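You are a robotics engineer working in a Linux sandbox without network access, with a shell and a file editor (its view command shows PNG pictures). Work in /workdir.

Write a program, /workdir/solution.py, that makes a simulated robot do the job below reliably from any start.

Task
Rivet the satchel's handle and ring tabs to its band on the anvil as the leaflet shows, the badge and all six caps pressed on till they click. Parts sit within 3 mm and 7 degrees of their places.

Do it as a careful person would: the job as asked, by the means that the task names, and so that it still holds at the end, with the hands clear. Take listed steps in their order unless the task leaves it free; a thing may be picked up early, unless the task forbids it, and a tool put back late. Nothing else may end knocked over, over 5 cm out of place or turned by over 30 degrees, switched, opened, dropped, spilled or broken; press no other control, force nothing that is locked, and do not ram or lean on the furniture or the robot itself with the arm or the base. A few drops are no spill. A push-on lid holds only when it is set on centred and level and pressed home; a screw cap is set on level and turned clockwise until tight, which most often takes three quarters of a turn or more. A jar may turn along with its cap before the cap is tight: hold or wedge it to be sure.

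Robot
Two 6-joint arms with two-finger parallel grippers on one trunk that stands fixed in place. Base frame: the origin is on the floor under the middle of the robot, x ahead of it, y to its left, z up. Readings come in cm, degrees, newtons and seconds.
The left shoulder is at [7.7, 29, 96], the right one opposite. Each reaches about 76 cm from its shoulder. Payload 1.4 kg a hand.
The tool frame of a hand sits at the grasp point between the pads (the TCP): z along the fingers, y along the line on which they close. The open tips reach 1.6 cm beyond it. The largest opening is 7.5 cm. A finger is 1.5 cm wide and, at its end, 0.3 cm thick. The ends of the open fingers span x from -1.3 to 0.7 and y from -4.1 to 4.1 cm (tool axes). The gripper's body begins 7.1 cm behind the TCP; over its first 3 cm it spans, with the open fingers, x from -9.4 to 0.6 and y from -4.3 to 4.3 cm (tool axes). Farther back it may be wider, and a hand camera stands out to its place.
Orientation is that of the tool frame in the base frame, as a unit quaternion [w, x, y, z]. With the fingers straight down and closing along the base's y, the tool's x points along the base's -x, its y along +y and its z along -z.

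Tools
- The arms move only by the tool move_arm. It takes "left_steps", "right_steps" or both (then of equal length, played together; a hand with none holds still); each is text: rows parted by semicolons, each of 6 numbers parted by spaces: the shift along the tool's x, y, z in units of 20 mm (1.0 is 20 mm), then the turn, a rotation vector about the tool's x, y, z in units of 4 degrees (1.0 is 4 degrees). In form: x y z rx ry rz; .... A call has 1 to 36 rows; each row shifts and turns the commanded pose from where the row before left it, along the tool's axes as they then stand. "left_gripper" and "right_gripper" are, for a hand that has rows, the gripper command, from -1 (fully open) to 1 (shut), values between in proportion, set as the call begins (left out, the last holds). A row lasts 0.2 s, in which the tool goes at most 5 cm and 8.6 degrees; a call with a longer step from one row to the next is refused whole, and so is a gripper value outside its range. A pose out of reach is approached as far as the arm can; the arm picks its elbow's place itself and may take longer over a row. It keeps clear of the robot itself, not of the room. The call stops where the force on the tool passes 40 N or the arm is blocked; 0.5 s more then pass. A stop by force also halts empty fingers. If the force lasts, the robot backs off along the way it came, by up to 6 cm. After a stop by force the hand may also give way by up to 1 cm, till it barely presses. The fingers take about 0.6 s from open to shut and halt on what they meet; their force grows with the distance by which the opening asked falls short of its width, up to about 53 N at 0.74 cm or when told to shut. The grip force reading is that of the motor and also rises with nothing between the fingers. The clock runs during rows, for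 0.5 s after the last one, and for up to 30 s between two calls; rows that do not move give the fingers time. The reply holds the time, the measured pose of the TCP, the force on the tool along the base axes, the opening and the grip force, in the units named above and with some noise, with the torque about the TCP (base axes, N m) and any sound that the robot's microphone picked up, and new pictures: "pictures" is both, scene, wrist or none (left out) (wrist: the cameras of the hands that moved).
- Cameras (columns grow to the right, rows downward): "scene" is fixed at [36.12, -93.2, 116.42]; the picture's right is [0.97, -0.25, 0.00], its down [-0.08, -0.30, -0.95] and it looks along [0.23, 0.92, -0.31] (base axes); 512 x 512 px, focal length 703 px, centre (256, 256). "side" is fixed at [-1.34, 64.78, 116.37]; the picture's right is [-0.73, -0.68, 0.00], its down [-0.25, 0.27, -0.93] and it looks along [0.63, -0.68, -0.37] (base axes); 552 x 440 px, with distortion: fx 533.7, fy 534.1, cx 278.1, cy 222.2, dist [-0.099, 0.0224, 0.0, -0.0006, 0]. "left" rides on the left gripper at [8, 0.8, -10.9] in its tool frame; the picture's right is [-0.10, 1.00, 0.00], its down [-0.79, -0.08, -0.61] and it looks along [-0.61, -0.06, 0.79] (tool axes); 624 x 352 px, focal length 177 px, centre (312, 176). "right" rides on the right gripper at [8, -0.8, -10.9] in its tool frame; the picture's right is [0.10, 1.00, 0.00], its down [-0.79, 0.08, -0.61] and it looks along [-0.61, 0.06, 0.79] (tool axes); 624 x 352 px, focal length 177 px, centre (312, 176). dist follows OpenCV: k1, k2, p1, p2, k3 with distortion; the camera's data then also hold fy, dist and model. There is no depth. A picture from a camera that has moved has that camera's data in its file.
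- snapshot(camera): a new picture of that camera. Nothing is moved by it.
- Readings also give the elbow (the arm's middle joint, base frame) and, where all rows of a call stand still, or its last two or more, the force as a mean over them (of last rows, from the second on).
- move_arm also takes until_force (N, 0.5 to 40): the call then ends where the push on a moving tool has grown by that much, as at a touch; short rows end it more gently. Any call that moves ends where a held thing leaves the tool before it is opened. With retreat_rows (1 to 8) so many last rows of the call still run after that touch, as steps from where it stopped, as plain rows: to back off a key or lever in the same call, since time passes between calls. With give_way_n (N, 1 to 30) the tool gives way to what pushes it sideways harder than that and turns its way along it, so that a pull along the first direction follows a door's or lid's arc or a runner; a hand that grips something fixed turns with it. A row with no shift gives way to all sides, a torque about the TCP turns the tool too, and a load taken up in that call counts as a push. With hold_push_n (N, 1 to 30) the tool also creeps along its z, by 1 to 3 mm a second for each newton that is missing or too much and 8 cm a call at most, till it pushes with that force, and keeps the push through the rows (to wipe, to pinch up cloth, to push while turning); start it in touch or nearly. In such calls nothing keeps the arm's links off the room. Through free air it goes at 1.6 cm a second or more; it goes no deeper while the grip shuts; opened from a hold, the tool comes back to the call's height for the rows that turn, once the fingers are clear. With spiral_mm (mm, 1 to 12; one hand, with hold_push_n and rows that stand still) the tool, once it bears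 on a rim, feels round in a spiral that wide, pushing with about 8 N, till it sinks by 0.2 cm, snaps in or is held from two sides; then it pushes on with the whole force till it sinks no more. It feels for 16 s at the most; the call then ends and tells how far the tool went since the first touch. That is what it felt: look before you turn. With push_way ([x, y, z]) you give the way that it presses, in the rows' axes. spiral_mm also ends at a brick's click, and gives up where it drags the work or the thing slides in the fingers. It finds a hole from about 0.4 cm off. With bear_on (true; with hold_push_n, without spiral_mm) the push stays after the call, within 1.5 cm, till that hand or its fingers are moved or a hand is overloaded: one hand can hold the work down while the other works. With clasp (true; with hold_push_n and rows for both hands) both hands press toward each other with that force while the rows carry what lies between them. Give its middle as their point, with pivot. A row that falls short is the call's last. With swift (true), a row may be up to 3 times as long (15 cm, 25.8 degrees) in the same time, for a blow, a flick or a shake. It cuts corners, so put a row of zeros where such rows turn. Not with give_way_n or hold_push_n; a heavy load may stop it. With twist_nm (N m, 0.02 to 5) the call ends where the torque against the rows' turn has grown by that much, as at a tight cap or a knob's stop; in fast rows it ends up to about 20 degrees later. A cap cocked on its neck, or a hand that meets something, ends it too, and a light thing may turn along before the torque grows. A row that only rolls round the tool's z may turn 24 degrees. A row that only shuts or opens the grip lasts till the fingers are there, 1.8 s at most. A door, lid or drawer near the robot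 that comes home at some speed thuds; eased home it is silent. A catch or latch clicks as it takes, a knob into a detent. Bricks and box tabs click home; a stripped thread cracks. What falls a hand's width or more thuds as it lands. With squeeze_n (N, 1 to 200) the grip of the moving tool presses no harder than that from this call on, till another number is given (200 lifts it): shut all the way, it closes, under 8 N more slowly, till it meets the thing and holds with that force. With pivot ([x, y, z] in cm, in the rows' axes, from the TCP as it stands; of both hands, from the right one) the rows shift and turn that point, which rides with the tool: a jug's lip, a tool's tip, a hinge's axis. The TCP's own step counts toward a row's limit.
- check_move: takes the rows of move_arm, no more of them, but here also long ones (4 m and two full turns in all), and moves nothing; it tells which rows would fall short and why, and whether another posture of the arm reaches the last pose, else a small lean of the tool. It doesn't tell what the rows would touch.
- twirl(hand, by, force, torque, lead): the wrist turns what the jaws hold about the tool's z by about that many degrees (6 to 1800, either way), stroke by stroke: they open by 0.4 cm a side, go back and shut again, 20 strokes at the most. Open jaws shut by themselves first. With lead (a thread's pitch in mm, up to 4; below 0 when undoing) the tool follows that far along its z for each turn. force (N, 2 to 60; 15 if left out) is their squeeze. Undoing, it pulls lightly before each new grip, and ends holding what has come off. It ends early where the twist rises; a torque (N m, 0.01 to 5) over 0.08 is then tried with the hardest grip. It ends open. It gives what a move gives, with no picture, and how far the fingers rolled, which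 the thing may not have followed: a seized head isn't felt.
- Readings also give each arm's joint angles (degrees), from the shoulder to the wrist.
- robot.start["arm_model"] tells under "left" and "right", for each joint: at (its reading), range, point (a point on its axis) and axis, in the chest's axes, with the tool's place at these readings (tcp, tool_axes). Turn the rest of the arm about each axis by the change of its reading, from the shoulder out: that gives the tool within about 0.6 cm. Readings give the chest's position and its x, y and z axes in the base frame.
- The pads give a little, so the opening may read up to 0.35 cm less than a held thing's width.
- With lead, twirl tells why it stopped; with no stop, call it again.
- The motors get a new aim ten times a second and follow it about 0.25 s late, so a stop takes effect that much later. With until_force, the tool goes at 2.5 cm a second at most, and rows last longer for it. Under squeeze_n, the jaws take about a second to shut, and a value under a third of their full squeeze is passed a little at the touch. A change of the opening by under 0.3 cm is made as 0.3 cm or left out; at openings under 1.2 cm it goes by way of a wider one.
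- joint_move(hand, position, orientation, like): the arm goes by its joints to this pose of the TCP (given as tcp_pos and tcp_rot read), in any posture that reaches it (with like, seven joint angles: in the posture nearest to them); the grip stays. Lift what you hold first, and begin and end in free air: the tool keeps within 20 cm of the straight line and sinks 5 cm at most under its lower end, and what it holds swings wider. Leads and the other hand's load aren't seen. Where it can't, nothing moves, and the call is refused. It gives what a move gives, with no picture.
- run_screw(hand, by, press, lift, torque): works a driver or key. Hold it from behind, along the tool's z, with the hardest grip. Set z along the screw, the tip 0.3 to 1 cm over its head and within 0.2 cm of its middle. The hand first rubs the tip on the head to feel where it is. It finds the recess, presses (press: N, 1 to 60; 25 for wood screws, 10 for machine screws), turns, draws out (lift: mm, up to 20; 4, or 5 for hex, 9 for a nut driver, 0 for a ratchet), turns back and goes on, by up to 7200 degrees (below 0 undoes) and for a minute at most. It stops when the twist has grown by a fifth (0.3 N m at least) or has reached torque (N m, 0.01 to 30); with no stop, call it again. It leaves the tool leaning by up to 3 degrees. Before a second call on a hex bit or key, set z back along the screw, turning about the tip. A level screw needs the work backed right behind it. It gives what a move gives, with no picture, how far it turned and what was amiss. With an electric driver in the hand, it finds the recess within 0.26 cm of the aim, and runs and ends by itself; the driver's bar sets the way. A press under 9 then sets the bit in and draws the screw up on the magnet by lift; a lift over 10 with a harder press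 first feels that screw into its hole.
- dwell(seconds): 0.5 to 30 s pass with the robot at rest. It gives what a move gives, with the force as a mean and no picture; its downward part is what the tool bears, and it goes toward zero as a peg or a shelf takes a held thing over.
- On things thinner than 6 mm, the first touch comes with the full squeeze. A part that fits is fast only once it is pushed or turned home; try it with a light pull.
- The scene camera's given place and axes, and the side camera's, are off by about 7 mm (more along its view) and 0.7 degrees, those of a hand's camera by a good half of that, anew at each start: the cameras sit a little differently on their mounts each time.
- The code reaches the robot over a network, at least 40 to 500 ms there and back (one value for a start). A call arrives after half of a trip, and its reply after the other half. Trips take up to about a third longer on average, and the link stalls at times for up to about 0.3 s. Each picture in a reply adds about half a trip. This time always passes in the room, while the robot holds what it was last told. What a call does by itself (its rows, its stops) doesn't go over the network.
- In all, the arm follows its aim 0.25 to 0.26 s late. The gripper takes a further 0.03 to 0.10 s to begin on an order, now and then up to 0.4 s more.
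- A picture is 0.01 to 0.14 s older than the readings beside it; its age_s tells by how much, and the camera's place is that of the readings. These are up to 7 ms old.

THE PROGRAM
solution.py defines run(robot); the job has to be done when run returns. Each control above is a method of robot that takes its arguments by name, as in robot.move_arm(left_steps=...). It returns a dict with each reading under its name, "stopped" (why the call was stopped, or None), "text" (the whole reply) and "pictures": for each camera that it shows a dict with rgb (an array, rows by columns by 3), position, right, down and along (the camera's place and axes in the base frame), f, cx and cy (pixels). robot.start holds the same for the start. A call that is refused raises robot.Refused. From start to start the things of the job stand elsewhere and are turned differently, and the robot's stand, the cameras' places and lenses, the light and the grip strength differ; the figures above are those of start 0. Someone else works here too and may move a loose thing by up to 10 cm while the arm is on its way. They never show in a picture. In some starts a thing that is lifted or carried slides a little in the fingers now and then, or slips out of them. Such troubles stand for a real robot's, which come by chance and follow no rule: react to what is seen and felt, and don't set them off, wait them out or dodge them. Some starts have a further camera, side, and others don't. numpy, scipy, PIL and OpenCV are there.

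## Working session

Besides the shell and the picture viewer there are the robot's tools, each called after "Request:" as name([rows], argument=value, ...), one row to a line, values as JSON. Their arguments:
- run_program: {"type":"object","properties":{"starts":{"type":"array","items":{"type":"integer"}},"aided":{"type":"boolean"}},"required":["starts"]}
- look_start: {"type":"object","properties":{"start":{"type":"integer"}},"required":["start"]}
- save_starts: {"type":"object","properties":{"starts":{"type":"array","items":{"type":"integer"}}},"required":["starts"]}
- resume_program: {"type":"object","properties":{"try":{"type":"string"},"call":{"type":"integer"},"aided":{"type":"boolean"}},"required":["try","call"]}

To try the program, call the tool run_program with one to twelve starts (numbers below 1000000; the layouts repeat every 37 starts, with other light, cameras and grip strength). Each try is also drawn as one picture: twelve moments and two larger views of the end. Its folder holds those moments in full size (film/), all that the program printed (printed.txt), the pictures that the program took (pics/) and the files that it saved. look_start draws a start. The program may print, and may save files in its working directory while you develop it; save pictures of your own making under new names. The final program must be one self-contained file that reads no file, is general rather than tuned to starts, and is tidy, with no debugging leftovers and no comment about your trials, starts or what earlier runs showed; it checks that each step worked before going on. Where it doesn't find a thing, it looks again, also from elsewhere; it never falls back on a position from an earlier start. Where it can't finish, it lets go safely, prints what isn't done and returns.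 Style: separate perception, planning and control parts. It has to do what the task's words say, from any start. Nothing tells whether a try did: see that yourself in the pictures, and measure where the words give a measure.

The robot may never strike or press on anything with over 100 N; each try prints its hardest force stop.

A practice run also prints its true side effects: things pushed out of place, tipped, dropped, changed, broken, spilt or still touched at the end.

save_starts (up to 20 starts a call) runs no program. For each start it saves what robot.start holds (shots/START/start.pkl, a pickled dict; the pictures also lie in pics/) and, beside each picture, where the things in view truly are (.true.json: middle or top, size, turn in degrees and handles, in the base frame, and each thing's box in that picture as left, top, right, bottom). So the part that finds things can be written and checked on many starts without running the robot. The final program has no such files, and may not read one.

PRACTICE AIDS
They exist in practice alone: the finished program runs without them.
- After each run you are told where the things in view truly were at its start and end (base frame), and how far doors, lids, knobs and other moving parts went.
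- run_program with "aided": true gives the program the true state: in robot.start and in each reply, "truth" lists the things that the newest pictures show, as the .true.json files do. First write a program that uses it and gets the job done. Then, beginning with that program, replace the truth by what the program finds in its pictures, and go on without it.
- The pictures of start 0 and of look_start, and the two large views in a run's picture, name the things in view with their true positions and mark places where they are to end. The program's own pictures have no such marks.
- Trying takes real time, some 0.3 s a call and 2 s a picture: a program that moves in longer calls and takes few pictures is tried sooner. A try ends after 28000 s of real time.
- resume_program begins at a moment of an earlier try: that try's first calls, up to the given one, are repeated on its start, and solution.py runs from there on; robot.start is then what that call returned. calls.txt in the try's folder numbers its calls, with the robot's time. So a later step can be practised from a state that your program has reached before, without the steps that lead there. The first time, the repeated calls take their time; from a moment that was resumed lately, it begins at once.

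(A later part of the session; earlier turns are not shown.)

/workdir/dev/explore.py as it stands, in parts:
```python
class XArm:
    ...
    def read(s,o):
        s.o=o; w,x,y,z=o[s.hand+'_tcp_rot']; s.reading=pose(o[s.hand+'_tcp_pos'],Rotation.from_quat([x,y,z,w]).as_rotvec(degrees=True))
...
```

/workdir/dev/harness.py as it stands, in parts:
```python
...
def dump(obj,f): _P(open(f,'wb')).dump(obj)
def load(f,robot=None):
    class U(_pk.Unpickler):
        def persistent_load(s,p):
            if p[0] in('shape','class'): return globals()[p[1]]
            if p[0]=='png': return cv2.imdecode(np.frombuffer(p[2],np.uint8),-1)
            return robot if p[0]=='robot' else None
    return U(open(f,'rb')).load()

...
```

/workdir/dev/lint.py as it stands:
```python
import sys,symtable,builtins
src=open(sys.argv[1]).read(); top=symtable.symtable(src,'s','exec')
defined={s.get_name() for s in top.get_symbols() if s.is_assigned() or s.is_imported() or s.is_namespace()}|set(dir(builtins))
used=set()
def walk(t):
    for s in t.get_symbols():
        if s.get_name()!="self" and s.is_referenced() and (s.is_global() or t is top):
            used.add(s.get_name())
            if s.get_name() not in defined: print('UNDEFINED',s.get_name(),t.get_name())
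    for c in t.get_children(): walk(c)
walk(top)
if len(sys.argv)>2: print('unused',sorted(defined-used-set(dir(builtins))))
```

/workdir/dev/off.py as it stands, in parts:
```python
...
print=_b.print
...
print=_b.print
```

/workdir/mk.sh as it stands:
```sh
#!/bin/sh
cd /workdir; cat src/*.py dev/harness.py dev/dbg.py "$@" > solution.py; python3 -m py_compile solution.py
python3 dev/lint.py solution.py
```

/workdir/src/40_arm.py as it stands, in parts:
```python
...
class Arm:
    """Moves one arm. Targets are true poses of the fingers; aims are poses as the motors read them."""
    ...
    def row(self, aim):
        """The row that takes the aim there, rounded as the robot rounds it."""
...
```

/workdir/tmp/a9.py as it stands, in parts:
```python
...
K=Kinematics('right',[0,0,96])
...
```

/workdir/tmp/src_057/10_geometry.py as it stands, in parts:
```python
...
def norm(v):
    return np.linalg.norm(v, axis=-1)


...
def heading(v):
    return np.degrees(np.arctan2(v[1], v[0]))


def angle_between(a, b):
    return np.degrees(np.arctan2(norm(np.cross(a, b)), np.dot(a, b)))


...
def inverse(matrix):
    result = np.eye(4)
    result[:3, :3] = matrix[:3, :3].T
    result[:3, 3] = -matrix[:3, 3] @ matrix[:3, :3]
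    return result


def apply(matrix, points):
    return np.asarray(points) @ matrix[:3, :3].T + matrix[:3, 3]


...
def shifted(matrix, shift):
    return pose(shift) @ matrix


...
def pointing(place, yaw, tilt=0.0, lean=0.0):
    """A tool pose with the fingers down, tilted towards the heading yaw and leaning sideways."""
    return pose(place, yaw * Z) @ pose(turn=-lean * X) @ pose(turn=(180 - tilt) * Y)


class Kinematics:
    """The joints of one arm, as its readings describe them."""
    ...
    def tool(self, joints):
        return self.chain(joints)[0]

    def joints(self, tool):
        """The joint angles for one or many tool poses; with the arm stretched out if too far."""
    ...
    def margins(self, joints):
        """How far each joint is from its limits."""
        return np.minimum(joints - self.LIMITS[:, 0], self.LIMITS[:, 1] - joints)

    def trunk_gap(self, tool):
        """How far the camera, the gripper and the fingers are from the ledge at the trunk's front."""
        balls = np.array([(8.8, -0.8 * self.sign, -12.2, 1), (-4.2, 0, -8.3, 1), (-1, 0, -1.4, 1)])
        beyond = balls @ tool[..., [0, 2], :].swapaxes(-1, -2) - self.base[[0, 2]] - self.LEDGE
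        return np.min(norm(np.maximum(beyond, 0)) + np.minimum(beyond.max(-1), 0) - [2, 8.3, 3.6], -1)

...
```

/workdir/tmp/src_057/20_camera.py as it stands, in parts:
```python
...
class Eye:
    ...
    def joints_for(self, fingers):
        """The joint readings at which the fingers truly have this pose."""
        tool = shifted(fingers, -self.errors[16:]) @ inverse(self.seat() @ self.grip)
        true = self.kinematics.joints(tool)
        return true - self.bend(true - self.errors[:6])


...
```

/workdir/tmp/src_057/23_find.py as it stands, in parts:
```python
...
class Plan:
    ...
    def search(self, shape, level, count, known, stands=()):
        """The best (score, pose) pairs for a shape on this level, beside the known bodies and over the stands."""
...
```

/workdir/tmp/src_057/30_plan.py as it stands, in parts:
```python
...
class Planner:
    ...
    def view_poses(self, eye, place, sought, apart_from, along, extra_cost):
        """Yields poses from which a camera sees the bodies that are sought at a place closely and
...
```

```bash
cd /workdir && cat dev/trunk.py tmp/a8.py tmp/a9.py; ls runs/041_start0 runs/041_start1; cat > tmp/c4.py <<'E'
exec(open('/workdir/dev/off.py').read())
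J=load('/workdir/runs/057_start145/end.pkl')['job']; sc=J.scene; P=J.planner; e=J.hands.arms['right'].eye; K=e.kinematics
print(e.errors)
b=min(sc.loose,key=lambda b:norm(b.place-[20.4,-30,74])); print(b.place,b.shape.name)
for c,eye,T in itertools.islice(P.view_poses(e,b.middle,[b],[],0*Z,0),30):
    j=e.joints_for(T); tool=K.tool(j); print('%.1f'%c,tool[:3,3],'yaw %.0f tilt %.0f'%(heading(-tool[:3,0]),angle_between(tool[:3,2],-Z)),'gap %.1f'%K.trunk_gap(tool),j.round(),'cam',(tool@inverse(e.grip))[:3,3])
E
python3 tmp/c4.py
```

```text
def run(robot):
    import re
    rng=np.random.default_rng(int(robot.start['right_tcp_pos'][0]*100)); out=[]
    arm=Arm(robot,'right'); K=arm.kinematics; home=arm.aim
    for n in range(170):
        while True:
            P=pointing((rng.uniform(16,36),rng.uniform(-20,14),rng.uniform(76,88)),rng.uniform(-60,150),rng.uniform(-25,50))
            d=unit(np.array([1,rng.uniform(-1,.3),0]))
            poses=[shifted(P,d*s) for s in np.linspace(12,-6,28)]
            J=K.joints(np.array(poses))
            if K.margins(J).min()>3: break
        js=np.linspace(K.joints(home),J[0],8)[1:]
        poses=[K.tool(j) for j in js]+poses
        arm.aim=home; rows=';'.join(arm.row(p) for p in poses)
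        try: t=robot.check_move(right_steps=rows)['text']
        except robot.Refused as e: continue
        m=re.search(r'\(row (\d+): ([^;]*)',t)
        out.append((K.joints(np.array(poses)),m and int(m[1])-1,m and m[2]))
    _pk.dump(out,open('trunk.pkl','wb'))
exec(open('/workdir/dev/off.py').read())
import pickle,collections
from scipy.optimize import least_squares
D=pickle.load(open('/workdir/runs/041_start0/trunk.pkl','rb'))+pickle.load(open('/workdir/runs/041_start1/trunk.pkl','rb'))
print(collections.Counter(d[2] for d in D))
K=Kinematics('right',[0,0,96])
B=[J[k] for J,k,w in D if w and 'body' in w and k>8]; F=[J[-1] for J,k,w in D if w is None]
print(len(B),len(F))
def pts(j):
    T,a,p=K.chain(j); return np.array([p[2],p[3],p[4],apply(T,(8.8,-.8,-12.2)),apply(T,(-4.4,0,-9)),T[:3,3]])
PB=np.array([pts(j) for j in B]); PF=np.array([pts(j) for j in F])
import PIL.Image
im=np.full((600,1800,3),255,np.uint8)
for c,i in enumerate((1,2,3)):
    for P,col in ((PF,(0,160,0)),(PB,(0,0,255))):
        for p in P[:,i]: cv2.circle(im,(int(c*600+(p[0]+10)*12),int(200-p[1]*12)),3,col,-1)
    cv2.circle(im,(c*600+120,200),5,(0,0,0),-1)
cv2.imwrite('/workdir/tmp/a.png',im)
pickle.dump((PB,PF,B,F),open('/workdir/tmp/trunk.pkl','wb'))
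exec(open('/workdir/dev/off.py').read())
import pickle
from scipy.optimize import least_squares
PB,PF,B,F=pickle.load(open('/workdir/tmp/trunk.pkl','rb'))
K=Kinematics('right',[0,0,96])
TB=np.array([K.tool(j) for j in B]); TF=np.array([K.tool(j) for j in F])
def sd(T,p,r,box):
    q=T[:,:3,:3]@np.array(p,float)+T[:,:3,3]; d=q[:,[0,2]]-box
    return norm(np.maximum(d,0))+np.minimum(d.max(1),0)-r
def model(T,a):
    box=a[:2]
    return np.array([sd(T,(8.8,-.8,-12.2),2,box),sd(T,a[2:5],a[5],box),sd(T,a[6:9],a[9],box)])
def res(a): return np.r_[model(TB,a).min(0)+.3,np.minimum(model(TF,a).min(0),0)]
r=least_squares(res,[15.5,86.5,-4.4,0,-8,7,-4.4,0,0,6],loss='cauchy',f_scale=.4); a=r.x; print(a)
m=model(TB,a); print(np.sort(m.min(0)).round(1),np.bincount(m.argmin(0))); print(np.sort(model(TF,a).min(0))[:10])
for j,d,T in zip(B,m.min(0),TB):
    if d>1.5: print(j.round(),d.round(1),T[:3,3].round())
runs/041_start0:
calls.txt
film
film.png
pics
printed.txt
solution.py
trunk.pkl

runs/041_start1:
calls.txt
film
film.png
pics
printed.txt
solution.py
trunk.pkl
[-0.73  0.26 -0.64 -1.76 -2.02  0.31 -0.01 -0.08 -0.16 -0.09  0.02  0.07 -0.1  -0.11  0.   -0.03 -1.59 -0.28  0.23]
[ 20.41 -30.03  73.99] cap
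18.1 [ 21.29 -31.7   82.19] yaw -73 tilt 22 gap 0.3 [  2. -16. 156.  38. 111.  75.] cam [ 17.79 -21.16  89.26]
18.2 [ 21.66 -31.55  82.14] yaw -58 tilt 21 gap 0.8 [  2. -18. 157.  33. 109.  59.] cam [ 15.67 -22.31  89.35]
18.2 [ 21.34 -28.68  82.08] yaw 75 tilt 18 gap 0.2 [  2. -16. 156.  37.  73. -73.] cam [ 19.71 -39.18  89.84]
18.3 [ 21.72 -28.84  82.04] yaw 60 tilt 17 gap 0.7 [  2. -18. 157.  32.  75. -58.] cam [ 17.34 -38.47  89.87]
18.4 [ 22.07 -29.24  78.48] yaw 46 tilt 7 gap 0.5 [  8.  -2. 157.  20.  86. -38.] cam [ 16.32 -36.2   88.05]
18.5 [ 21.89 -31.14  78.41] yaw -44 tilt 10 gap 0.5 [ -5.  -2. 157.  20.  98.  38.] cam [ 14.9  -24.82  87.6 ]
18.5 [ 22.04 -29.09  82.02] yaw 46 tilt 17 gap 1.1 [  2. -19. 158.  29.  78. -43.] cam [ 15.24 -37.16  89.87]
19.6 [ 22.42 -30.19  78.84] yaw 1 tilt 3 gap 3.2 [  1.   8. 146.  28.  92.   0.] cam [ 15.06 -30.75  89.74]
19.7 [ 22.41 -29.84  82.41] yaw 16 tilt 8 gap 2.9 [  4. -10. 151.  32.  90. -12.] cam [ 13.83 -32.83  91.93]
19.8 [ 22.42 -29.88  78.87] yaw 16 tilt 3 gap 3.0 [  5.   8. 147.  28.  92. -11.] cam [ 15.55 -32.38  89.81]
19.8 [ 22.32 -30.5   78.81] yaw -14 tilt 3 gap 3.0 [ -3.   8. 147.  28.  92.  11.] cam [ 15.   -29.06  89.65]
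19.9 [ 22.29 -29.51  82.42] yaw 31 tilt 7 gap 2.6 [  6. -11. 151.  32.  88. -25.] cam [ 14.87 -34.68  91.97]
19.9 [ 22.17 -30.86  82.37] yaw -29 tilt 9 gap 2.6 [ -3. -11. 151.  33.  96.  25.] cam [ 13.87 -26.63  91.67]
20.2 [ 23.38 -32.6   82.1 ] yaw -43 tilt 20 gap 2.3 [ -3. -15. 156.  26. 105.  39.] cam [ 15.32 -25.28  89.5 ]
20.2 [ 23.49 -27.74  82.03] yaw 46 tilt 17 gap 2.3 [  6. -15. 156.  26.  79. -38.] cam [ 16.66 -35.79  89.89]
20.3 [ 22.33 -29.58  78.89] yaw 31 tilt 3 gap 2.4 [  9.   7. 148.  28.  92. -22.] cam [ 16.42 -33.83  89.85]
20.3 [ 23.96 -31.89  82.08] yaw -29 tilt 19 gap 3.0 [ -2. -15. 156.  24. 101.  26.] cam [ 14.36 -26.95  89.6 ]
20.3 [ 22.13 -30.77  78.77] yaw -29 tilt 3 gap 2.4 [ -7.   7. 148.  28.  92.  22.] cam [ 15.38 -27.41  89.55]
20.4 [ 24.04 -28.45  82.03] yaw 31 tilt 17 gap 2.9 [  5. -15. 156.  23.  83. -25.] cam [ 15.29 -34.38  89.86]
20.4 [ 22.08 -29.23  82.42] yaw 46 tilt 7 gap 2.0 [  8. -11. 152.  34.  86. -38.] cam [ 16.34 -36.2   92.  ]
20.4 [ 24.38 -29.28  82.03] yaw 16 tilt 18 gap 3.3 [  3. -15. 156.  22.  88. -12.] cam [ 14.33 -32.66  89.82]
20.4 [ 21.91 -31.14  82.36] yaw -44 tilt 10 gap 2.0 [ -5. -12. 152.  34.  98.  38.] cam [ 14.92 -24.82  91.55]
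20.5 [ 21.44 -31.9   82.13] yaw -73 tilt 32 gap 0.0 [ 12. -15. 157.  38. 122.  86.] cam [ 17.52 -20.35  87.07]
20.5 [ 22.63 -33.15  82.14] yaw -58 tilt 21 gap 1.6 [ -4. -15. 155.  30. 108.  53.] cam [ 16.67 -23.93  89.4 ]
20.5 [ 22.77 -27.2   82.05] yaw 60 tilt 17 gap 1.5 [  7. -15. 155.  30.  76. -52.] cam [ 18.35 -36.8   89.89]
20.7 [ 19.27 -31.3   82.81] yaw 31 tilt 3 gap 0.9 [  5.  -9. 150.  40.  92. -26.] cam [ 13.41 -35.56  93.79]
20.8 [ 24.43 -30.16  78.48] yaw 1 tilt 8 gap 1.7 [  1.   3. 151.  18.  92.   0.] cam [ 15.29 -30.75  87.92]
20.8 [ 21.27 -28.43  81.8 ] yaw 75 tilt 28 gap -0.2 [ -9. -16. 157.  37.  62. -84.] cam [ 19.34 -40.11  87.54]
20.9 [ 24.35 -29.32  78.48] yaw 16 tilt 8 gap 1.7 [  5.   3. 151.  18.  90. -11.] cam [ 15.75 -32.3   87.99]
20.9 [ 24.27 -31.01  78.46] yaw -14 tilt 9 gap 1.6 [ -2.   3. 151.  18.  94.  12.] cam [ 15.24 -29.14  87.84]
```

```bash
cd /workdir && cat > tmp/x_trunk2.py <<'E'

def run(robot):
    import re
    rng=np.random.default_rng(int(robot.start['right_tcp_pos'][0]*100)); out=[]
    arm=Arm(robot,'right'); K=arm.kinematics; home=arm.aim
    for n in range(260):
        while True:
            P=pointing((22,rng.uniform(-42,-14),rng.uniform(75.5,87)),rng.uniform(-120,120),rng.uniform(-36,40))
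            poses=np.array([shifted(P,X*s) for s in np.linspace(10,-7,28)])
            J=K.joints(poses); ok=np.cumprod(K.margins(J).min(-1)>2).sum()
            if ok>12: break
        js=np.linspace(K.joints(home),J[0],8)[1:]
        poses=[K.tool(j) for j in js]+list(poses[:ok])
        arm.aim=home; rows=';'.join(arm.row(p) for p in poses)
        try: t=robot.check_move(right_steps=rows)['text']
        except robot.Refused as e: continue
        m=re.search(r'\(row (\d+): ([^;]*)',t)
        out.append((K.joints(np.array(poses)),m and int(m[1])-1,m and m[2]))
    _pk.dump(out,open('trunk.pkl','wb'))
E
./mk.sh tmp/x_trunk2.py
```

```text
(no output)
```

Request:
run_program(starts=[0,1])

```text
start 0: the program ran to its end; ended at 68 s after 260 calls; force stops 0; side effects: none; picture: runs/058_start0/film.png
truly, at the start (base frame, cm): stiffening strip middle [53.3, 29.8, 76.1], turned 10.0 degrees; leather band middle [54.5, 23.2, 76.2], turned 10.0 degrees; rivet post middle [62.4, -20.1, 74.8], turned 134.0 degrees; rivet post middle [44.4, -18.9, 74.8], turned -88.0 degrees; rivet post middle [56.7, -24.3, 74.4], turned -106.0 degrees; rivet post middle [60.8, -13.7, 74.8], turned -179.0 degrees; rivet post middle [34.7, -8.2, 74.8], turned 99.0 degrees; rivet post middle [66.5, -17.4, 74.8], turned -147.0 degrees; leather handle middle [69.7, 3.1, 76.7], turned 72.0 degrees; ring tab middle [39.9, 12.7, 75.5], turned -160.0 degrees; ring tab middle [57.7, 5.5, 75.5], turned 96.0 degrees; rivet cap middle [69.0, -24.1, 74.5], turned -178.0 degrees; rivet cap middle [48.4, 8.0, 74.6], turned -87.0 degrees; rivet cap middle [33.7, -24.8, 74.5], turned -141.0 degrees; rivet cap middle [47.6, 2.9, 74.5], turned 72.0 degrees; rivet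 cap middle [61.2, -6.9, 74.5], turned -24.0 degrees
truly, at the end (base frame, cm): stiffening strip middle [53.3, 29.8, 76.1], turned 10.0 degrees; leather band middle [54.5, 23.2, 76.2], turned 10.0 degrees; rivet post middle [62.4, -20.1, 74.8], turned 134.0 degrees; rivet post middle [44.4, -18.9, 74.8], turned -88.0 degrees; rivet post middle [56.7, -24.3, 74.4], turned -106.0 degrees; rivet post middle [60.8, -13.7, 74.8], turned -179.0 degrees; rivet post middle [34.7, -8.2, 74.8], turned 99.0 degrees; rivet post middle [66.5, -17.4, 74.8], turned -147.0 degrees; leather handle middle [69.7, 3.1, 76.7], turned 72.0 degrees; ring tab middle [39.9, 12.7, 75.5], turned -160.0 degrees; ring tab middle [57.7, 5.5, 75.5], turned 96.0 degrees; rivet cap middle [69.0, -24.1, 74.5], turned -178.0 degrees; rivet cap middle [48.4, 8.0, 74.6], turned -87.0 degrees; rivet cap middle [33.7, -24.8, 74.5], turned -141.0 degrees; rivet cap middle [47.6, 2.9, 74.5], turned 72.0 degrees; rivet cap middle [61.2, -6.9, 74.5], turned -24.0 degrees

start 1: the program ran to its end; ended at 117 s after 260 calls; force stops 0; side effects: none; picture: runs/058_start1/film.png
truly, at the start (base frame, cm): stiffening strip middle [39.6, 39.3, 76.1], turned -16.0 degrees; leather band middle [37.7, 32.9, 76.2], turned -16.0 degrees; rivet post middle [28.6, -3.8, 74.8], turned -11.0 degrees; rivet post middle [57.0, -7.9, 74.8], turned -157.0 degrees; rivet post middle [40.7, -0.2, 75.6], turned 157.0 degrees; rivet post middle [30.0, -8.4, 74.8], turned 174.0 degrees; rivet post middle [42.1, -17.5, 76.0], turned -40.0 degrees; rivet post middle [33.2, -22.5, 74.8], turned 103.0 degrees; leather handle middle [53.7, 6.5, 76.7], turned -79.0 degrees; ring tab middle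 [28.2, 14.6, 75.5], turned 175.0 degrees; ring tab middle [36.6, 18.2, 75.5], turned -143.0 degrees; rivet cap middle [55.5, -13.6, 74.5], turned -126.0 degrees; rivet cap middle [25.2, 1.6, 74.5], turned -20.0 degrees; rivet cap middle [25.8, -19.1, 74.5], turned 176.0 degrees; rivet cap middle [36.2, -3.9, 74.6], turned -112.0 degrees; rivet cap middle [50.3, -13.1, 74.5], turned 94.0 degrees
truly, at the end (base frame, cm): stiffening strip middle [39.6, 39.3, 76.1], turned -16.0 degrees; leather band middle [37.7, 32.9, 76.2], turned -16.0 degrees; rivet post middle [28.6, -3.8, 74.8], turned -11.0 degrees; rivet post middle [57.0, -7.9, 74.8], turned -157.0 degrees; rivet post middle [40.7, -0.2, 75.6], turned 157.0 degrees; rivet post middle [30.0, -8.4, 74.8], turned 174.0 degrees; rivet post middle [42.1, -17.5, 76.0], turned -40.0 degrees; rivet post middle [33.2, -22.5, 74.8], turned 103.0 degrees; leather handle middle [53.7, 6.5, 76.7], turned -79.0 degrees; ring tab middle [28.2, 14.6, 75.5], turned 175.0 degrees; ring tab middle [36.6, 18.2, 75.5], turned -143.0 degrees; rivet cap middle [55.5, -13.6, 74.5], turned -126.0 degrees; rivet cap middle [25.2, 1.6, 74.5], turned -20.0 degrees; rivet cap middle [25.8, -19.1, 74.5], turned 176.0 degrees; rivet cap middle [36.2, -3.9, 74.6], turned -112.0 degrees; rivet cap middle [50.3, -13.1, 74.5], turned 94.0 degrees
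```

```bash
cd /workdir; cat > tmp/c5.py <<'E'
exec(open('/workdir/dev/off.py').read())
import pickle,collections
D=sum((pickle.load(open('/workdir/runs/058_start%d/trunk.pkl'%k,'rb')) for k in (0,1)),[])
print(collections.Counter(d[2] for d in D))
K=Kinematics('right',[0,0,96])
B=np.array([J[k] for J,k,w in D if w and 'body' in w and k>7]); F=np.array([J[-1] for J,k,w in D if w is None]+[J[k-2] for J,k,w in D if w and k>9])
TB=np.array([K.tool(j) for j in B]); TF=np.array([K.tool(j) for j in F])
g=K.trunk_gap(TB); print(len(B),np.percentile(g,[0,5,25,50,75,90,100]), np.percentile(K.trunk_gap(TF),[0,5,25,50]))
print('early',sum(1 for J,k,w in D if w and k<=7))
for j,d,T in sorted(zip(B,g,TB),key=lambda t:t[0][5]):
    if d>0.5: print(j.round(),d.round(1),T[:3,3].round(),'cam',apply(T,(8.8,-.8,-12.2)).round(1))
E
python3 tmp/c5.py | head -150
```

```text
Counter({"the arm would meet the robot's body": 515, None: 5})
515 [-3.17 -1.46 -0.68 -0.06  0.59  1.29  4.22] [-1.91 -0.33  0.4   1.09]
early 0
[ -34.  -16.  145.   56.   75. -110.] 1.4 [ 20. -39.  86.] cam [ 17.9 -50.7  95.2]
[  -3.  -22.  149.   59.   68. -106.] 1.4 [ 20. -29.  86.] cam [ 23.4 -41.   94.1]
[ -50.  -13.  142.   56.   67. -103.] 1.3 [ 19. -42.  87.] cam [ 12.  -52.6  94.3]
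[  7. -30. 155.  54.  97. -98.] 0.7 [ 20. -35.  86.] cam [ 22.6 -41.5  99.6]
[-32. -10. 148.  43.  76. -97.] 1.0 [ 21. -40.  83.] cam [ 17.3 -50.5  92.8]
[-15. -17. 153.  48.  58. -97.] 1.1 [ 21. -29.  84.] cam [ 19.9 -42.7  89.7]
[-13. -19. 151.  48.  87. -96.] 1.0 [ 21. -37.  85.] cam [ 20.2 -46.5  96.3]
[ 15. -16. 150.  49.  66. -96.] 1.1 [ 21. -23.  84.] cam [ 25.8 -35.3  91.9]
[-19. -18. 153.  45.  75. -88.] 0.8 [ 21. -35.  84.] cam [ 17.3 -46.1  93. ]
[ 39. -16. 145.  50.  77. -79.] 1.2 [ 20. -19.  86.] cam [ 26.2 -28.7  96.3]
[ -2. -29. 153.  52.  69. -78.] 1.4 [ 20. -28.  86.] cam [ 18.  -40.9  94. ]
[-15. -19. 149.  49.  86. -76.] 1.5 [ 20. -37.  85.] cam [ 15.9 -45.9  96.9]
[-16. -23. 159.  35.  61. -73.] 0.6 [ 22. -30.  83.] cam [ 15.5 -42.3  89. ]
[-33. -16. 144.  50.  87. -64.] 0.5 [ 18. -41.  87.] cam [ 10.3 -47.1  98.2]
[-14.  -7. 146.  46. 100. -64.] 1.1 [ 19. -40.  85.] cam [ 15.9 -45.6  98.4]
[-30. -30. 159.  40.  66. -63.] 0.7 [ 20. -34.  84.] cam [  9.7 -42.9  91.1]
[  3.  -7. 146.  50. 104. -57.] 1.7 [ 20. -37.  86.] cam [ 18.3 -41.5  99.8]
[-12.  10. 145.  37. 108. -56.] 0.6 [ 19. -42.  81.] cam [ 17.4 -44.9  96. ]
[-15. -18. 149.  48.  89. -55.] 0.6 [ 19. -37.  85.] cam [ 12.3 -43.3  97.3]
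[ 37. -18. 145.  48.  83. -51.] 1.7 [ 20. -21.  87.] cam [ 20.6 -31.6  97.6]
[ 22. -21. 154.  38.  78. -49.] 1.1 [ 21. -24.  84.] cam [ 17.9 -35.4  93.5]
[ 43. -12. 144.  44.  86. -47.] 1.1 [ 20. -20.  85.] cam [ 20.9 -29.8  96.7]
[  7.  10. 143.  46. 113. -47.] 0.8 [ 20. -38.  83.] cam [ 19.9 -39.5  98.5]
[ 19. -31. 162.  23.  61. -45.] 1.1 [ 21. -19.  84.] cam [ 17.4 -33.1  88.7]
[ 15. -27. 158.  34.  77. -40.] 0.9 [ 21. -25.  84.] cam [ 14.6 -35.8  92.1]
[ 16. -47. 166.  30.  64. -37.] 1.1 [ 20. -21.  85.] cam [ 13.4 -33.9  89.3]
[ 42. -11. 147.  33.  82. -36.] 1.1 [ 21. -17.  84.] cam [ 19.3 -28.5  93.9]
[ 10.  -2. 148.  41.  95. -36.] 0.9 [ 20. -32.  82.] cam [ 15.8 -37.2  95.6]
[-16.  15. 131.  57. 108. -36.] 1.1 [ 19. -42.  85.] cam [ 17.3 -43.1 100.3]
[-10.   9. 141.  45. 101. -34.] 0.9 [ 19. -38.  82.] cam [ 15.1 -40.5  96.8]
[ 18.  14. 138.  52. 107. -33.] 1.2 [ 20. -33.  84.] cam [ 19.7 -34.8  98.5]
[  9.  25. 136.  47. 106. -28.] 1.5 [ 19. -35.  80.] cam [ 19.2 -35.9  95.4]
[ 26.  11. 138.  50. 100. -26.] 1.1 [ 20. -28.  83.] cam [ 18.5 -31.9  97.7]
[ 15.  20. 145.  30.  97. -24.] 0.5 [ 19. -30.  77.] cam [ 16.2 -34.2  91.2]
[ 22.   1. 140.  53.  96. -23.] 1.3 [ 19. -28.  85.] cam [ 16.2 -32.7  99.1]
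[ 44.   6. 137.  37.  90. -21.] 0.7 [ 21. -17.  82.] cam [ 18.3 -25.5  94.5]
[ 25.  24. 133.  53. 103. -20.] 0.9 [ 19. -29.  82.] cam [ 19.5 -30.5  96.9]
[ 30.  36. 133.  39.  99. -16.] 0.7 [ 19. -27.  76.] cam [ 18.8 -28.5  90.5]
[ 14. -12. 153.  34.  89. -16.] 0.8 [ 20. -27.  82.] cam [ 11.9 -33.   93.5]
[ 25. -34. 159.  26.  82. -14.] 3.2 [ 23. -21.  86.] cam [ 12.7 -30.5  91.9]
[ 35. -10. 151.  28.  88. -13.] 0.6 [ 21. -20.  82.] cam [ 13.9 -28.8  92.6]
[ 18. -13. 152.  32.  88. -12.] 1.8 [ 21. -25.  83.] cam [ 12.6 -31.3  93.4]
[  6.  -7. 148.  39.  90. -11.] 2.4 [ 21. -29.  83.] cam [ 12.5 -32.7  95.2]
[ 27.  17. 132.  55.  95. -11.] 1.5 [ 19. -26.  83.] cam [ 17.6 -28.3  98.2]
[  1. -14. 153.  31.  88.  -9.] 3.0 [ 23. -30.  83.] cam [ 11.9 -32.7  93.1]
[  2.  23. 129.  61.  96.  -9.] 0.6 [ 18. -32.  84.] cam [ 17.9 -33.   99. ]
[ -9. -30. 158.  25.  85.  -9.] 4.2 [ 25. -32.  85.] cam [ 11.6 -33.3  91.9]
[ 49.  11. 122.  58.  92.  -8.] 2.2 [ 20. -15.  87.] cam [ 17.3 -21.1 100.6]
[ -5. -19. 157.  25.  88.  -8.] 2.7 [ 23. -32.  82.] cam [ 11.2 -32.9  91.5]
[-18.  19. 129.  61.  94.  -7.] 0.6 [ 18. -36.  85.] cam [ 16.4 -36.1  99.5]
[-11.   6. 142.  45.  91.  -6.] 1.0 [ 19. -33.  82.] cam [ 12.9 -33.6  96.1]
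[ 33.   9. 131.  57.  92.  -5.] 1.5 [ 19. -22.  85.] cam [ 16.1 -25.9  99.6]
[-36.  32. 120.  60.  93.  -5.] 1.0 [ 19. -41.  82.] cam [ 17.4 -40.8  96.6]
[ 47.  -2. 142.  29.  89.  -4.] 1.0 [ 21. -14.  83.] cam [ 14.4 -23.3  93.4]
[-30. -23. 154.  25.  89.  -2.] 3.5 [ 23. -40.  85.] cam [ 11.3 -34.5  92.6]
[ 40.  28. 121.  60.  91.  -2.] 1.5 [ 19. -20.  82.] cam [ 18.6 -21.5  97.2]
[ 41.  -5. 139.  45.  90.  -1.] 1.1 [ 19. -19.  85.] cam [ 13.3 -25.2  97.4]
[-23.   8. 132.  61.  90.  -1.] 0.7 [ 18. -35.  86.] cam [ 14.4 -34.8 100.9]
[-34. -13. 153.  27.  90.  -1.] 0.9 [ 21. -40.  83.] cam [ 10.7 -34.3  92.4]
[ 50.  29. 115.  59.  90.  -0.] 0.6 [ 19. -14.  82.] cam [ 17.9 -17.3  97.1]
[-19.  -6. 153.  26.  90.  -0.] 1.2 [ 21. -35.  81.] cam [ 11.4 -32.7  91.7]
[-22. -29. 165.  10.  90.   0.] 0.6 [ 24. -38.  83.] cam [ 11.2 -32.9  88.3]
[-27. -19. 156.  23.  90.   1.] 2.1 [ 23. -38.  83.] cam [ 11.2 -33.3  91.6]
[-37. -13. 143.  40.  90.   2.] 2.5 [ 21. -41.  86.] cam [ 11.8 -34.9  96.7]
[-31.  32. 123.  57.  88.   3.] 1.6 [ 19. -37.  81.] cam [ 18.2 -37.3  95.7]
[ -8.   9. 144.  41.  89.   3.] 1.0 [ 19. -31.  81.] cam [ 13.1 -30.9  94.7]
[ 47.  43. 111.  57.  88.   4.] 0.8 [ 19. -15.  77.] cam [ 18.5 -16.3  92.4]
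[-27. -24. 159.  22.  92.   4.] 1.3 [ 22. -38.  83.] cam [ 10.5 -32.4  90.8]
[ 29.   5. 134.  57.  89.   4.] 0.5 [ 18. -23.  86.] cam [ 13.8 -25.5 100.1]
[ 32. -28. 162.  17.  93.   5.] 1.5 [ 23. -20.  84.] cam [ 10.6 -27.   89.9]
[  5. -16. 155.  24.  92.   6.] 3.3 [ 24. -29.  83.] cam [ 11.9 -29.2  91.7]
[ 18.  27. 125.  64.  85.   6.] 0.7 [ 18. -24.  84.] cam [ 18.3 -24.8  99.2]
[ 22.  25. 128.  58.  86.   7.] 0.6 [ 18. -23.  83.] cam [ 17.  -24.2  97.6]
[  5. -33. 166.  14.  95.   8.] 0.8 [ 25. -29.  83.] cam [ 11.  -28.9  88.5]
[ 32. -14. 151.  28.  93.  10.] 2.4 [ 22. -20.  83.] cam [ 11.3 -25.3  92.9]
[ 36. -13. 142.  46.  91.  10.] 1.7 [ 19. -20.  87.] cam [ 10.9 -24.7  98. ]
[ 27.  28. 124.  59.  83.  11.] 0.6 [ 18. -21.  82.] cam [ 17.4 -21.8  97.5]
[ 20.   2. 144.  39.  89.  11.] 2.0 [ 20. -24.  82.] cam [ 12.5 -25.7  94.8]
[  3.  19. 131.  60.  83.  11.] 0.6 [ 18. -27.  84.] cam [ 16.7 -27.1  99.1]
[  4.   3. 141.  50.  87.  12.] 1.0 [ 19. -27.  84.] cam [ 13.  -27.5  97.8]
[ 24. -16. 160.  14.  95.  13.] 1.3 [ 23. -23.  81.] cam [ 10.9 -25.9  89. ]
[ -6.   5. 147.  35.  88.  13.] 1.4 [ 20. -30.  80.] cam [ 12.9 -28.4  93.3]
[ 32. -16. 146.  37.  93.  14.] 3.7 [ 22. -20.  86.] cam [ 11.2 -24.2  95.7]
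[ 33. -21. 157.  25.  95.  14.] 1.3 [ 21. -21.  83.] cam [  9.7 -25.1  91.6]
[ 25.  -1. 144.  42.  89.  15.] 0.8 [ 19. -22.  83.] cam [ 11.4 -24.4  96. ]
[-46.   7. 132.  50.  87.  18.] 1.3 [ 20. -41.  85.] cam [ 16.4 -35.7  98.3]
[  7. -13. 143.  46.  91.  18.] 4.0 [ 22. -27.  86.] cam [ 12.4 -26.   97.8]
[-19.  31. 134.  48.  78.  18.] 0.9 [ 19. -29.  79.] cam [ 17.9 -29.8  94.1]
[-24.  -8. 148.  35.  92.  20.] 1.7 [ 21. -36.  83.] cam [ 13.8 -29.6  94.2]
[-30.  21. 134.  51.  79.  22.] 0.7 [ 20. -33.  82.] cam [ 18.2 -31.4  96.5]
[-45.   6. 134.  51.  84.  26.] 0.6 [ 20. -39.  85.] cam [ 17.5 -33.8  98.6]
[-15.   5. 138.  56.  80.  27.] 1.4 [ 19. -28.  85.] cam [ 16.2 -26.4  99.9]
[-27. -12. 150.  38.  92.  28.] 0.7 [ 20. -35.  83.] cam [ 13.8 -28.   94.7]
[-19.  17. 143.  38.  80.  30.] 0.5 [ 20. -30.  79.] cam [ 16.8 -26.8  93.7]
[-29. -11. 145.  46.  90.  31.] 1.5 [ 20. -35.  85.] cam [ 15.  -28.   97.4]
[-24. -32. 157.  35. 103.  32.] 1.3 [ 20. -38.  85.] cam [ 12.6 -27.4  92.9]
[ 40. -24. 159.  21. 106.  32.] 1.1 [ 22. -20.  83.] cam [  8.5 -21.4  90. ]
[-12.  10. 142.  47.  77.  34.] 0.8 [ 19. -27.  82.] cam [ 16.6 -24.6  97.2]
[ 14. -35. 156.  42. 102.  35.] 1.7 [ 20. -27.  86.] cam [  8.2 -23.4  94.2]
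[-33. -25. 154.  34. 103.  36.] 1.2 [ 20. -41.  85.] cam [ 15.1 -28.8  93.3]
[ -3.  25. 140.  40.  69.  38.] 1.2 [ 19. -22.  79.] cam [ 18.1 -22.1  94.2]
[-45.  -7. 141.  48.  89.  40.] 1.3 [ 20. -40.  86.] cam [ 18.5 -31.3  98.2]
[-38. -13. 144.  48.  91.  43.] 1.4 [ 20. -38.  86.] cam [ 17.9 -28.9  98. ]
[-20.  -1. 144.  53.  72.  47.] 1.1 [ 20. -26.  86.] cam [ 18.2 -23.6 100.7]
[-26. -18. 149.  48.  91.  51.] 1.3 [ 20. -33.  85.] cam [ 17.2 -24.7  97.3]
[ 12. -24. 150.  50.  95.  53.] 0.7 [ 19. -25.  86.] cam [ 10.6 -19.1  97.2]
[ 16. -30. 153.  49. 102.  57.] 0.5 [ 19. -26.  86.] cam [  9.7 -19.   95.5]
[ -2. -10. 145.  52.  78.  58.] 1.8 [ 20. -24.  86.] cam [ 16.6 -19.  100.2]
[ 13. -22. 148.  51.  94.  60.] 1.4 [ 19. -24.  86.] cam [ 12.2 -17.6  97.9]
[ 10.  -8. 143.  52.  77.  60.] 1.5 [ 19. -20.  87.] cam [ 15.4 -16.4 100.6]
[ -8.  -7. 147.  51.  69.  61.] 1.3 [ 20. -22.  86.] cam [ 18.2 -19.5 101.1]
[ 49. -33. 161.  35. 126.  63.] 1.0 [ 21. -23.  85.] cam [  7.3 -18.6  88.9]
[ 18. -11. 149.  43.  88.  64.] 1.1 [ 19. -21.  84.] cam [ 13.  -15.4  96.5]
[-31. -22. 148.  43. 112.  64.] 1.5 [ 20. -42.  87.] cam [ 21.  -28.6  94. ]
[ 34.   2. 143.  36.  87.  69.] 0.6 [ 19. -15.  82.] cam [ 12.4 -11.   94.6]
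[ 17. -24. 150.  51.  99.  69.] 1.2 [ 19. -24.  86.] cam [ 12.3 -16.3  96.7]
[ -6. -23. 155.  43. 107.  72.] 0.8 [ 21. -32.  84.] cam [ 17.6 -20.6  92.7]
[ 43. -18. 146.  47. 104.  75.] 0.6 [ 19. -18.  86.] cam [  8.6 -12.6  95.5]
[  2. -16. 151.  46.  81.  76.] 0.7 [ 20. -23.  85.] cam [ 17.4 -16.4  98.4]
[ 20. -18. 147.  51.  91.  78.] 1.2 [ 19. -21.  86.] cam [ 13.9 -13.5  98.2]
[ 24. -24. 153.  47. 109.  79.] 1.3 [ 20. -25.  85.] cam [ 12.4 -15.4  93.2]
[-27. -18. 150.  46. 102.  80.] 0.7 [ 21. -37.  85.] cam [ 23.2 -25.7  94.7]
[ 19. -30. 154.  52. 116.  80.] 1.5 [ 20. -29.  86.] cam [ 13.1 -17.5  92.9]
[  2. -28. 156.  47. 124.  81.] 1.2 [ 20. -35.  85.] cam [ 17.  -21.5  90.6]
[-25. -20. 148.  50. 112.  84.] 1.2 [ 20. -39.  86.] cam [ 23.5 -26.7  94.1]
[ 25. -28. 153.  52. 117.  84.] 1.4 [ 20. -27.  86.] cam [ 12.7 -16.3  92.6]
[  4. -24. 152.  52.  92.  90.] 1.2 [ 20. -25.  86.] cam [ 18.6 -16.   97.6]
[-22. -27. 152.  55.  91.  91.] 1.0 [ 20. -31.  86.] cam [ 22.8 -22.6  98.2]
[ 28. -13. 147.  46.  91.  91.] 1.4 [ 20. -18.  85.] cam [ 15.2 -10.2  97. ]
[ 28. -13. 148.  46.  94.  92.] 1.3 [ 20. -19.  84.] cam [ 15.1 -10.5  96.1]
[ 30. -12. 146.  45.  91.  93.] 1.4 [ 20. -17.  85.] cam [15.3 -9.6 96.8]
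[ 28. -12. 145.  47.  85.  95.] 1.6 [ 20. -16.  86.] cam [16.3 -9.2 98.8]
[ 16. -24. 151.  55. 112.  97.] 1.3 [ 20. -28.  86.] cam [ 17.1 -15.8  93.7]
[ 37. -14. 142.  52.  94.  99.] 1.3 [ 19. -16.  87.] cam [14.2 -7.9 98.2]
[ 33. -12. 142.  49.  86. 101.] 1.9 [ 20. -14.  87.] cam [16.4 -7.3 99.5]
[ 33. -17. 149.  53. 111. 102.] 1.2 [ 20. -23.  85.] cam [ 14.7 -11.8  93.1]
[ 22. -21. 148.  52.  89. 105.] 1.7 [ 20. -19.  87.] cam [ 18.2 -10.8  99.1]
[ -3. -23. 147.  62. 107. 109.] 1.6 [ 20. -32.  87.] cam [ 23.7 -20.2  95.8]
[ 49.  -9. 147.  56. 127. 113.] 1.1 [ 21. -23.  85.] cam [ 12.6 -11.2  88.9]
[  5. -19. 150.  55. 106. 114.] 1.1 [ 21. -29.  85.] cam [ 23.5 -17.6  93.6]
[ 17. -14. 150.  54. 113. 114.] 0.9 [ 21. -28.  84.] cam [ 21.  -15.1  91.5]
```

```bash
cd /workdir && cat > tmp/c6.py <<'E'
exec(open('/workdir/dev/off.py').read())
import pickle,collections
from scipy.optimize import least_squares
D=sum((pickle.load(open('/workdir/runs/%s_start%d/trunk.pkl'%(r,k),'rb')) for k in (0,1) for r in ('041','058')),[])
K=Kinematics('right',[0,0,96])
B=np.array([J[k] for J,k,w in D if w and 'body' in w and k>8]); F=np.array([J[-1] for J,k,w in D if w is None]+[J[k-1] for J,k,w in D if w and 'body' in w and k>9])
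TB=np.array([K.tool(j) for j in B]); TF=np.array([K.tool(j) for j in F])
def P(T,p): return T[:,:3,:3]@np.array(p,float)+T[:,:3,3]-K.base
def sd(T,p,r,box):
    d=P(T,p)[:,[0,2]]-box
    return norm(np.maximum(d,0))+np.minimum(d.max(1),0)-r
def col(T,p,r,z): 
    q=P(T,p); return np.hypot(norm(q[:,:2]),np.maximum(q[:,2]-z,0))-r
def model(T,a):
    box=a[:2]; cam=(8.8,-.8,-12.2); g=(a[2],0,a[3]); f=(a[5],0,a[6])
    return np.array([sd(T,cam,a[8],box),sd(T,g,a[4],box),sd(T,f,a[7],box),col(T,cam,a[9],a[11]),col(T,g,a[10],a[11])])
def res(a): return np.r_[np.maximum(model(TB,a).min(0),0),np.minimum(model(TF,a).min(0),0)]
a0=np.array([9.5,-10.3,-4.2,-8.3,8.3,-1,-1.4,3.6,2,6.5,14,5])
print('start',np.percentile(model(TB,a0).min(0)+.3,[0,5,25,50,75,95,99,100]))
r=least_squares(res,a0,loss='soft_l1',f_scale=.3); a=r.x; print(a)
m=model(TB,a); print(np.percentile(m.min(0)+.3,[0,1,5,25,50,75,95,99,100]),np.bincount(m.argmin(0)))
for j,d,T,k in zip(B,m.min(0),TB,m.argmin(0)):
    if abs(d+.3)>1.2: print(j.round(),d.round(1),k,T[:3,3].round(),'cam',apply(T,(8.8,-.8,-12.2)).round(1))
E
python3 tmp/c6.py
```

```text
start [-2.87 -1.19 -0.4   0.13  0.67  1.63  1.94  2.47]
[ 10.76 -10.04  -3.68  -7.26   6.52  -2.27  -1.61   4.19   0.88   6.77  10.35   5.  ]
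[-3.56 -1.84 -1.1  -0.38  0.07  0.44  0.9   1.26  2.27] [ 73 334 222  38]
[ 39.  28. 135.  29.  75.  51.] -1.6 2 [ 17. -11.  76.] cam [ 12.3 -11.3  90.6]
[ 61.   4. 138.  42. 105. -72.] -1.5 1 [ 23. -16.  84.] cam [ 27.1 -19.3  98.5]
[ 33.   0. 150.  31.  89.  44.] -2.0 1 [ 17. -19.  80.] cam [  8.9 -17.7  92.5]
[ 52.  25. 129.  26.  90. -82.] 1.1 1 [ 27. -10.  76.] cam [ 33.6 -15.7  88.5]
[ 42.   6. 152.  18.  93.  35.] -2.2 1 [ 18. -17.  78.] cam [  8.3 -18.8  88.9]
[ 49.  32. 120.  42.  73.  49.] -2.1 2 [16. -6. 78.] cam [12.5 -7.1 93.1]
[ 46.   4. 151.  20.  98.  58.] -2.2 1 [ 19. -15.  78.] cam [  8.1 -13.5  88.6]
[ 77.  16. 116.  51.  99. -72.] -2.7 2 [19. -3. 86.] cam [25.4 -6.1 99.7]
[ 60.  32. 118.  33.  85.  55.] -2.4 1 [16. -2. 76.] cam [ 9.1 -3.4 89.6]
[ 20.   2. 144.  39.  89.  11.] 1.0 3 [ 20. -24.  82.] cam [ 12.5 -25.7  94.8]
[ 32. -16. 146.  37.  93.  14.] 1.0 3 [ 22. -20.  86.] cam [ 11.2 -24.2  95.7]
[ 40. -24. 159.  21. 106.  32.] 1.0 1 [ 22. -20.  83.] cam [  8.5 -21.4  90. ]
[ 49.  -3. 141.  39.  92.  41.] -1.9 2 [ 17. -14.  84.] cam [  7.6 -16.2  95.4]
[-37.  -3. 139.  51.  93. -26.] -2.0 2 [ 16. -41.  86.] cam [  9.2 -40.9  99. ]
[  5. -33. 166.  14.  95.   8.] -1.7 3 [ 25. -29.  83.] cam [ 11.  -28.9  88.5]
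[ 37.  18. 143.  30.  86.  22.] -1.6 2 [ 17. -18.  77.] cam [ 10.9 -20.6  90.9]
[ -0.  32. 141.  38.  92.  -3.] -3.2 2 [ 15. -31.  77.] cam [ 13.7 -31.6  91.5]
[-39.  -5. 153.  24.  89.  -6.] -1.8 1 [ 19. -41.  80.] cam [  9.6 -35.6  91.1]
[-22.  -8. 159.  23.  87. -27.] -2.1 1 [ 18. -36.  79.] cam [  8.3 -37.9  90.3]
[ -48.   14.  149.   28.   53. -107.] -2.1 0 [ 23. -39.  77.] cam [ 15.5 -51.5  81. ]
[-58.  41. 124.  43.  68.  35.] -1.8 1 [ 23. -41.  76.] cam [ 21.8 -40.5  91.2]
[ 52.  -8. 148.  33. 101.  59.] -1.6 2 [ 18. -15.  82.] cam [  6.3 -13.9  92.4]
[-44. -11. 148.  43.  90. -20.] -3.9 2 [ 15. -41.  84.] cam [  6.6 -38.1  96.2]
[-17.   9. 154.  23.  89.   9.] -1.7 3 [ 18. -33.  77.] cam [ 11.1 -30.1  90. ]
[-30. -25. 155.  42.  86. -26.] -2.0 2 [ 17. -37.  84.] cam [  6.3 -37.2  95. ]
[ 49.  11. 122.  58.  92.  -8.] 0.9 2 [ 20. -15.  87.] cam [ 17.3 -21.1 100.6]
[ 54. -30. 161.  14. 119.  36.] 2.0 0 [ 23. -16.  86.] cam [  8.8 -19.3  88.8]
[ 69.  27. 100.  49.  79. -66.] -1.9 2 [20.  5. 85.] cam [28.6 -2.4 95.3]
[64. 43. 98. 42. 85. 53.] -1.6 1 [17.  4. 76.] cam [10.1  2.3 89.2]
[ 62.  18. 116.  45.  91.  60.] -2.1 2 [17. -2. 84.] cam [ 7.7 -3.  96.3]
[-27. -24. 159.  22.  92.   4.] -1.7 3 [ 22. -38.  83.] cam [ 10.5 -32.4  90.8]
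[-24.  -8. 148.  35.  92.  20.] 1.0 3 [ 21. -36.  83.] cam [ 13.8 -29.6  94.2]
[ 45.   8. 148.  19.  93.  27.] -1.7 1 [ 19. -15.  78.] cam [  9.5 -19.2  89.1]
[ 49. -33. 161.  35. 126.  63.] 1.1 1 [ 21. -23.  85.] cam [  7.3 -18.6  88.9]
[ 32.  34. 127.  47.  72.  31.] -1.9 2 [ 16. -15.  79.] cam [ 15.3 -15.8  93.7]
[-37.  -5. 156.  30.  51. -93.] -2.0 0 [ 23. -34.  81.] cam [ 15.7 -46.5  84.5]
```

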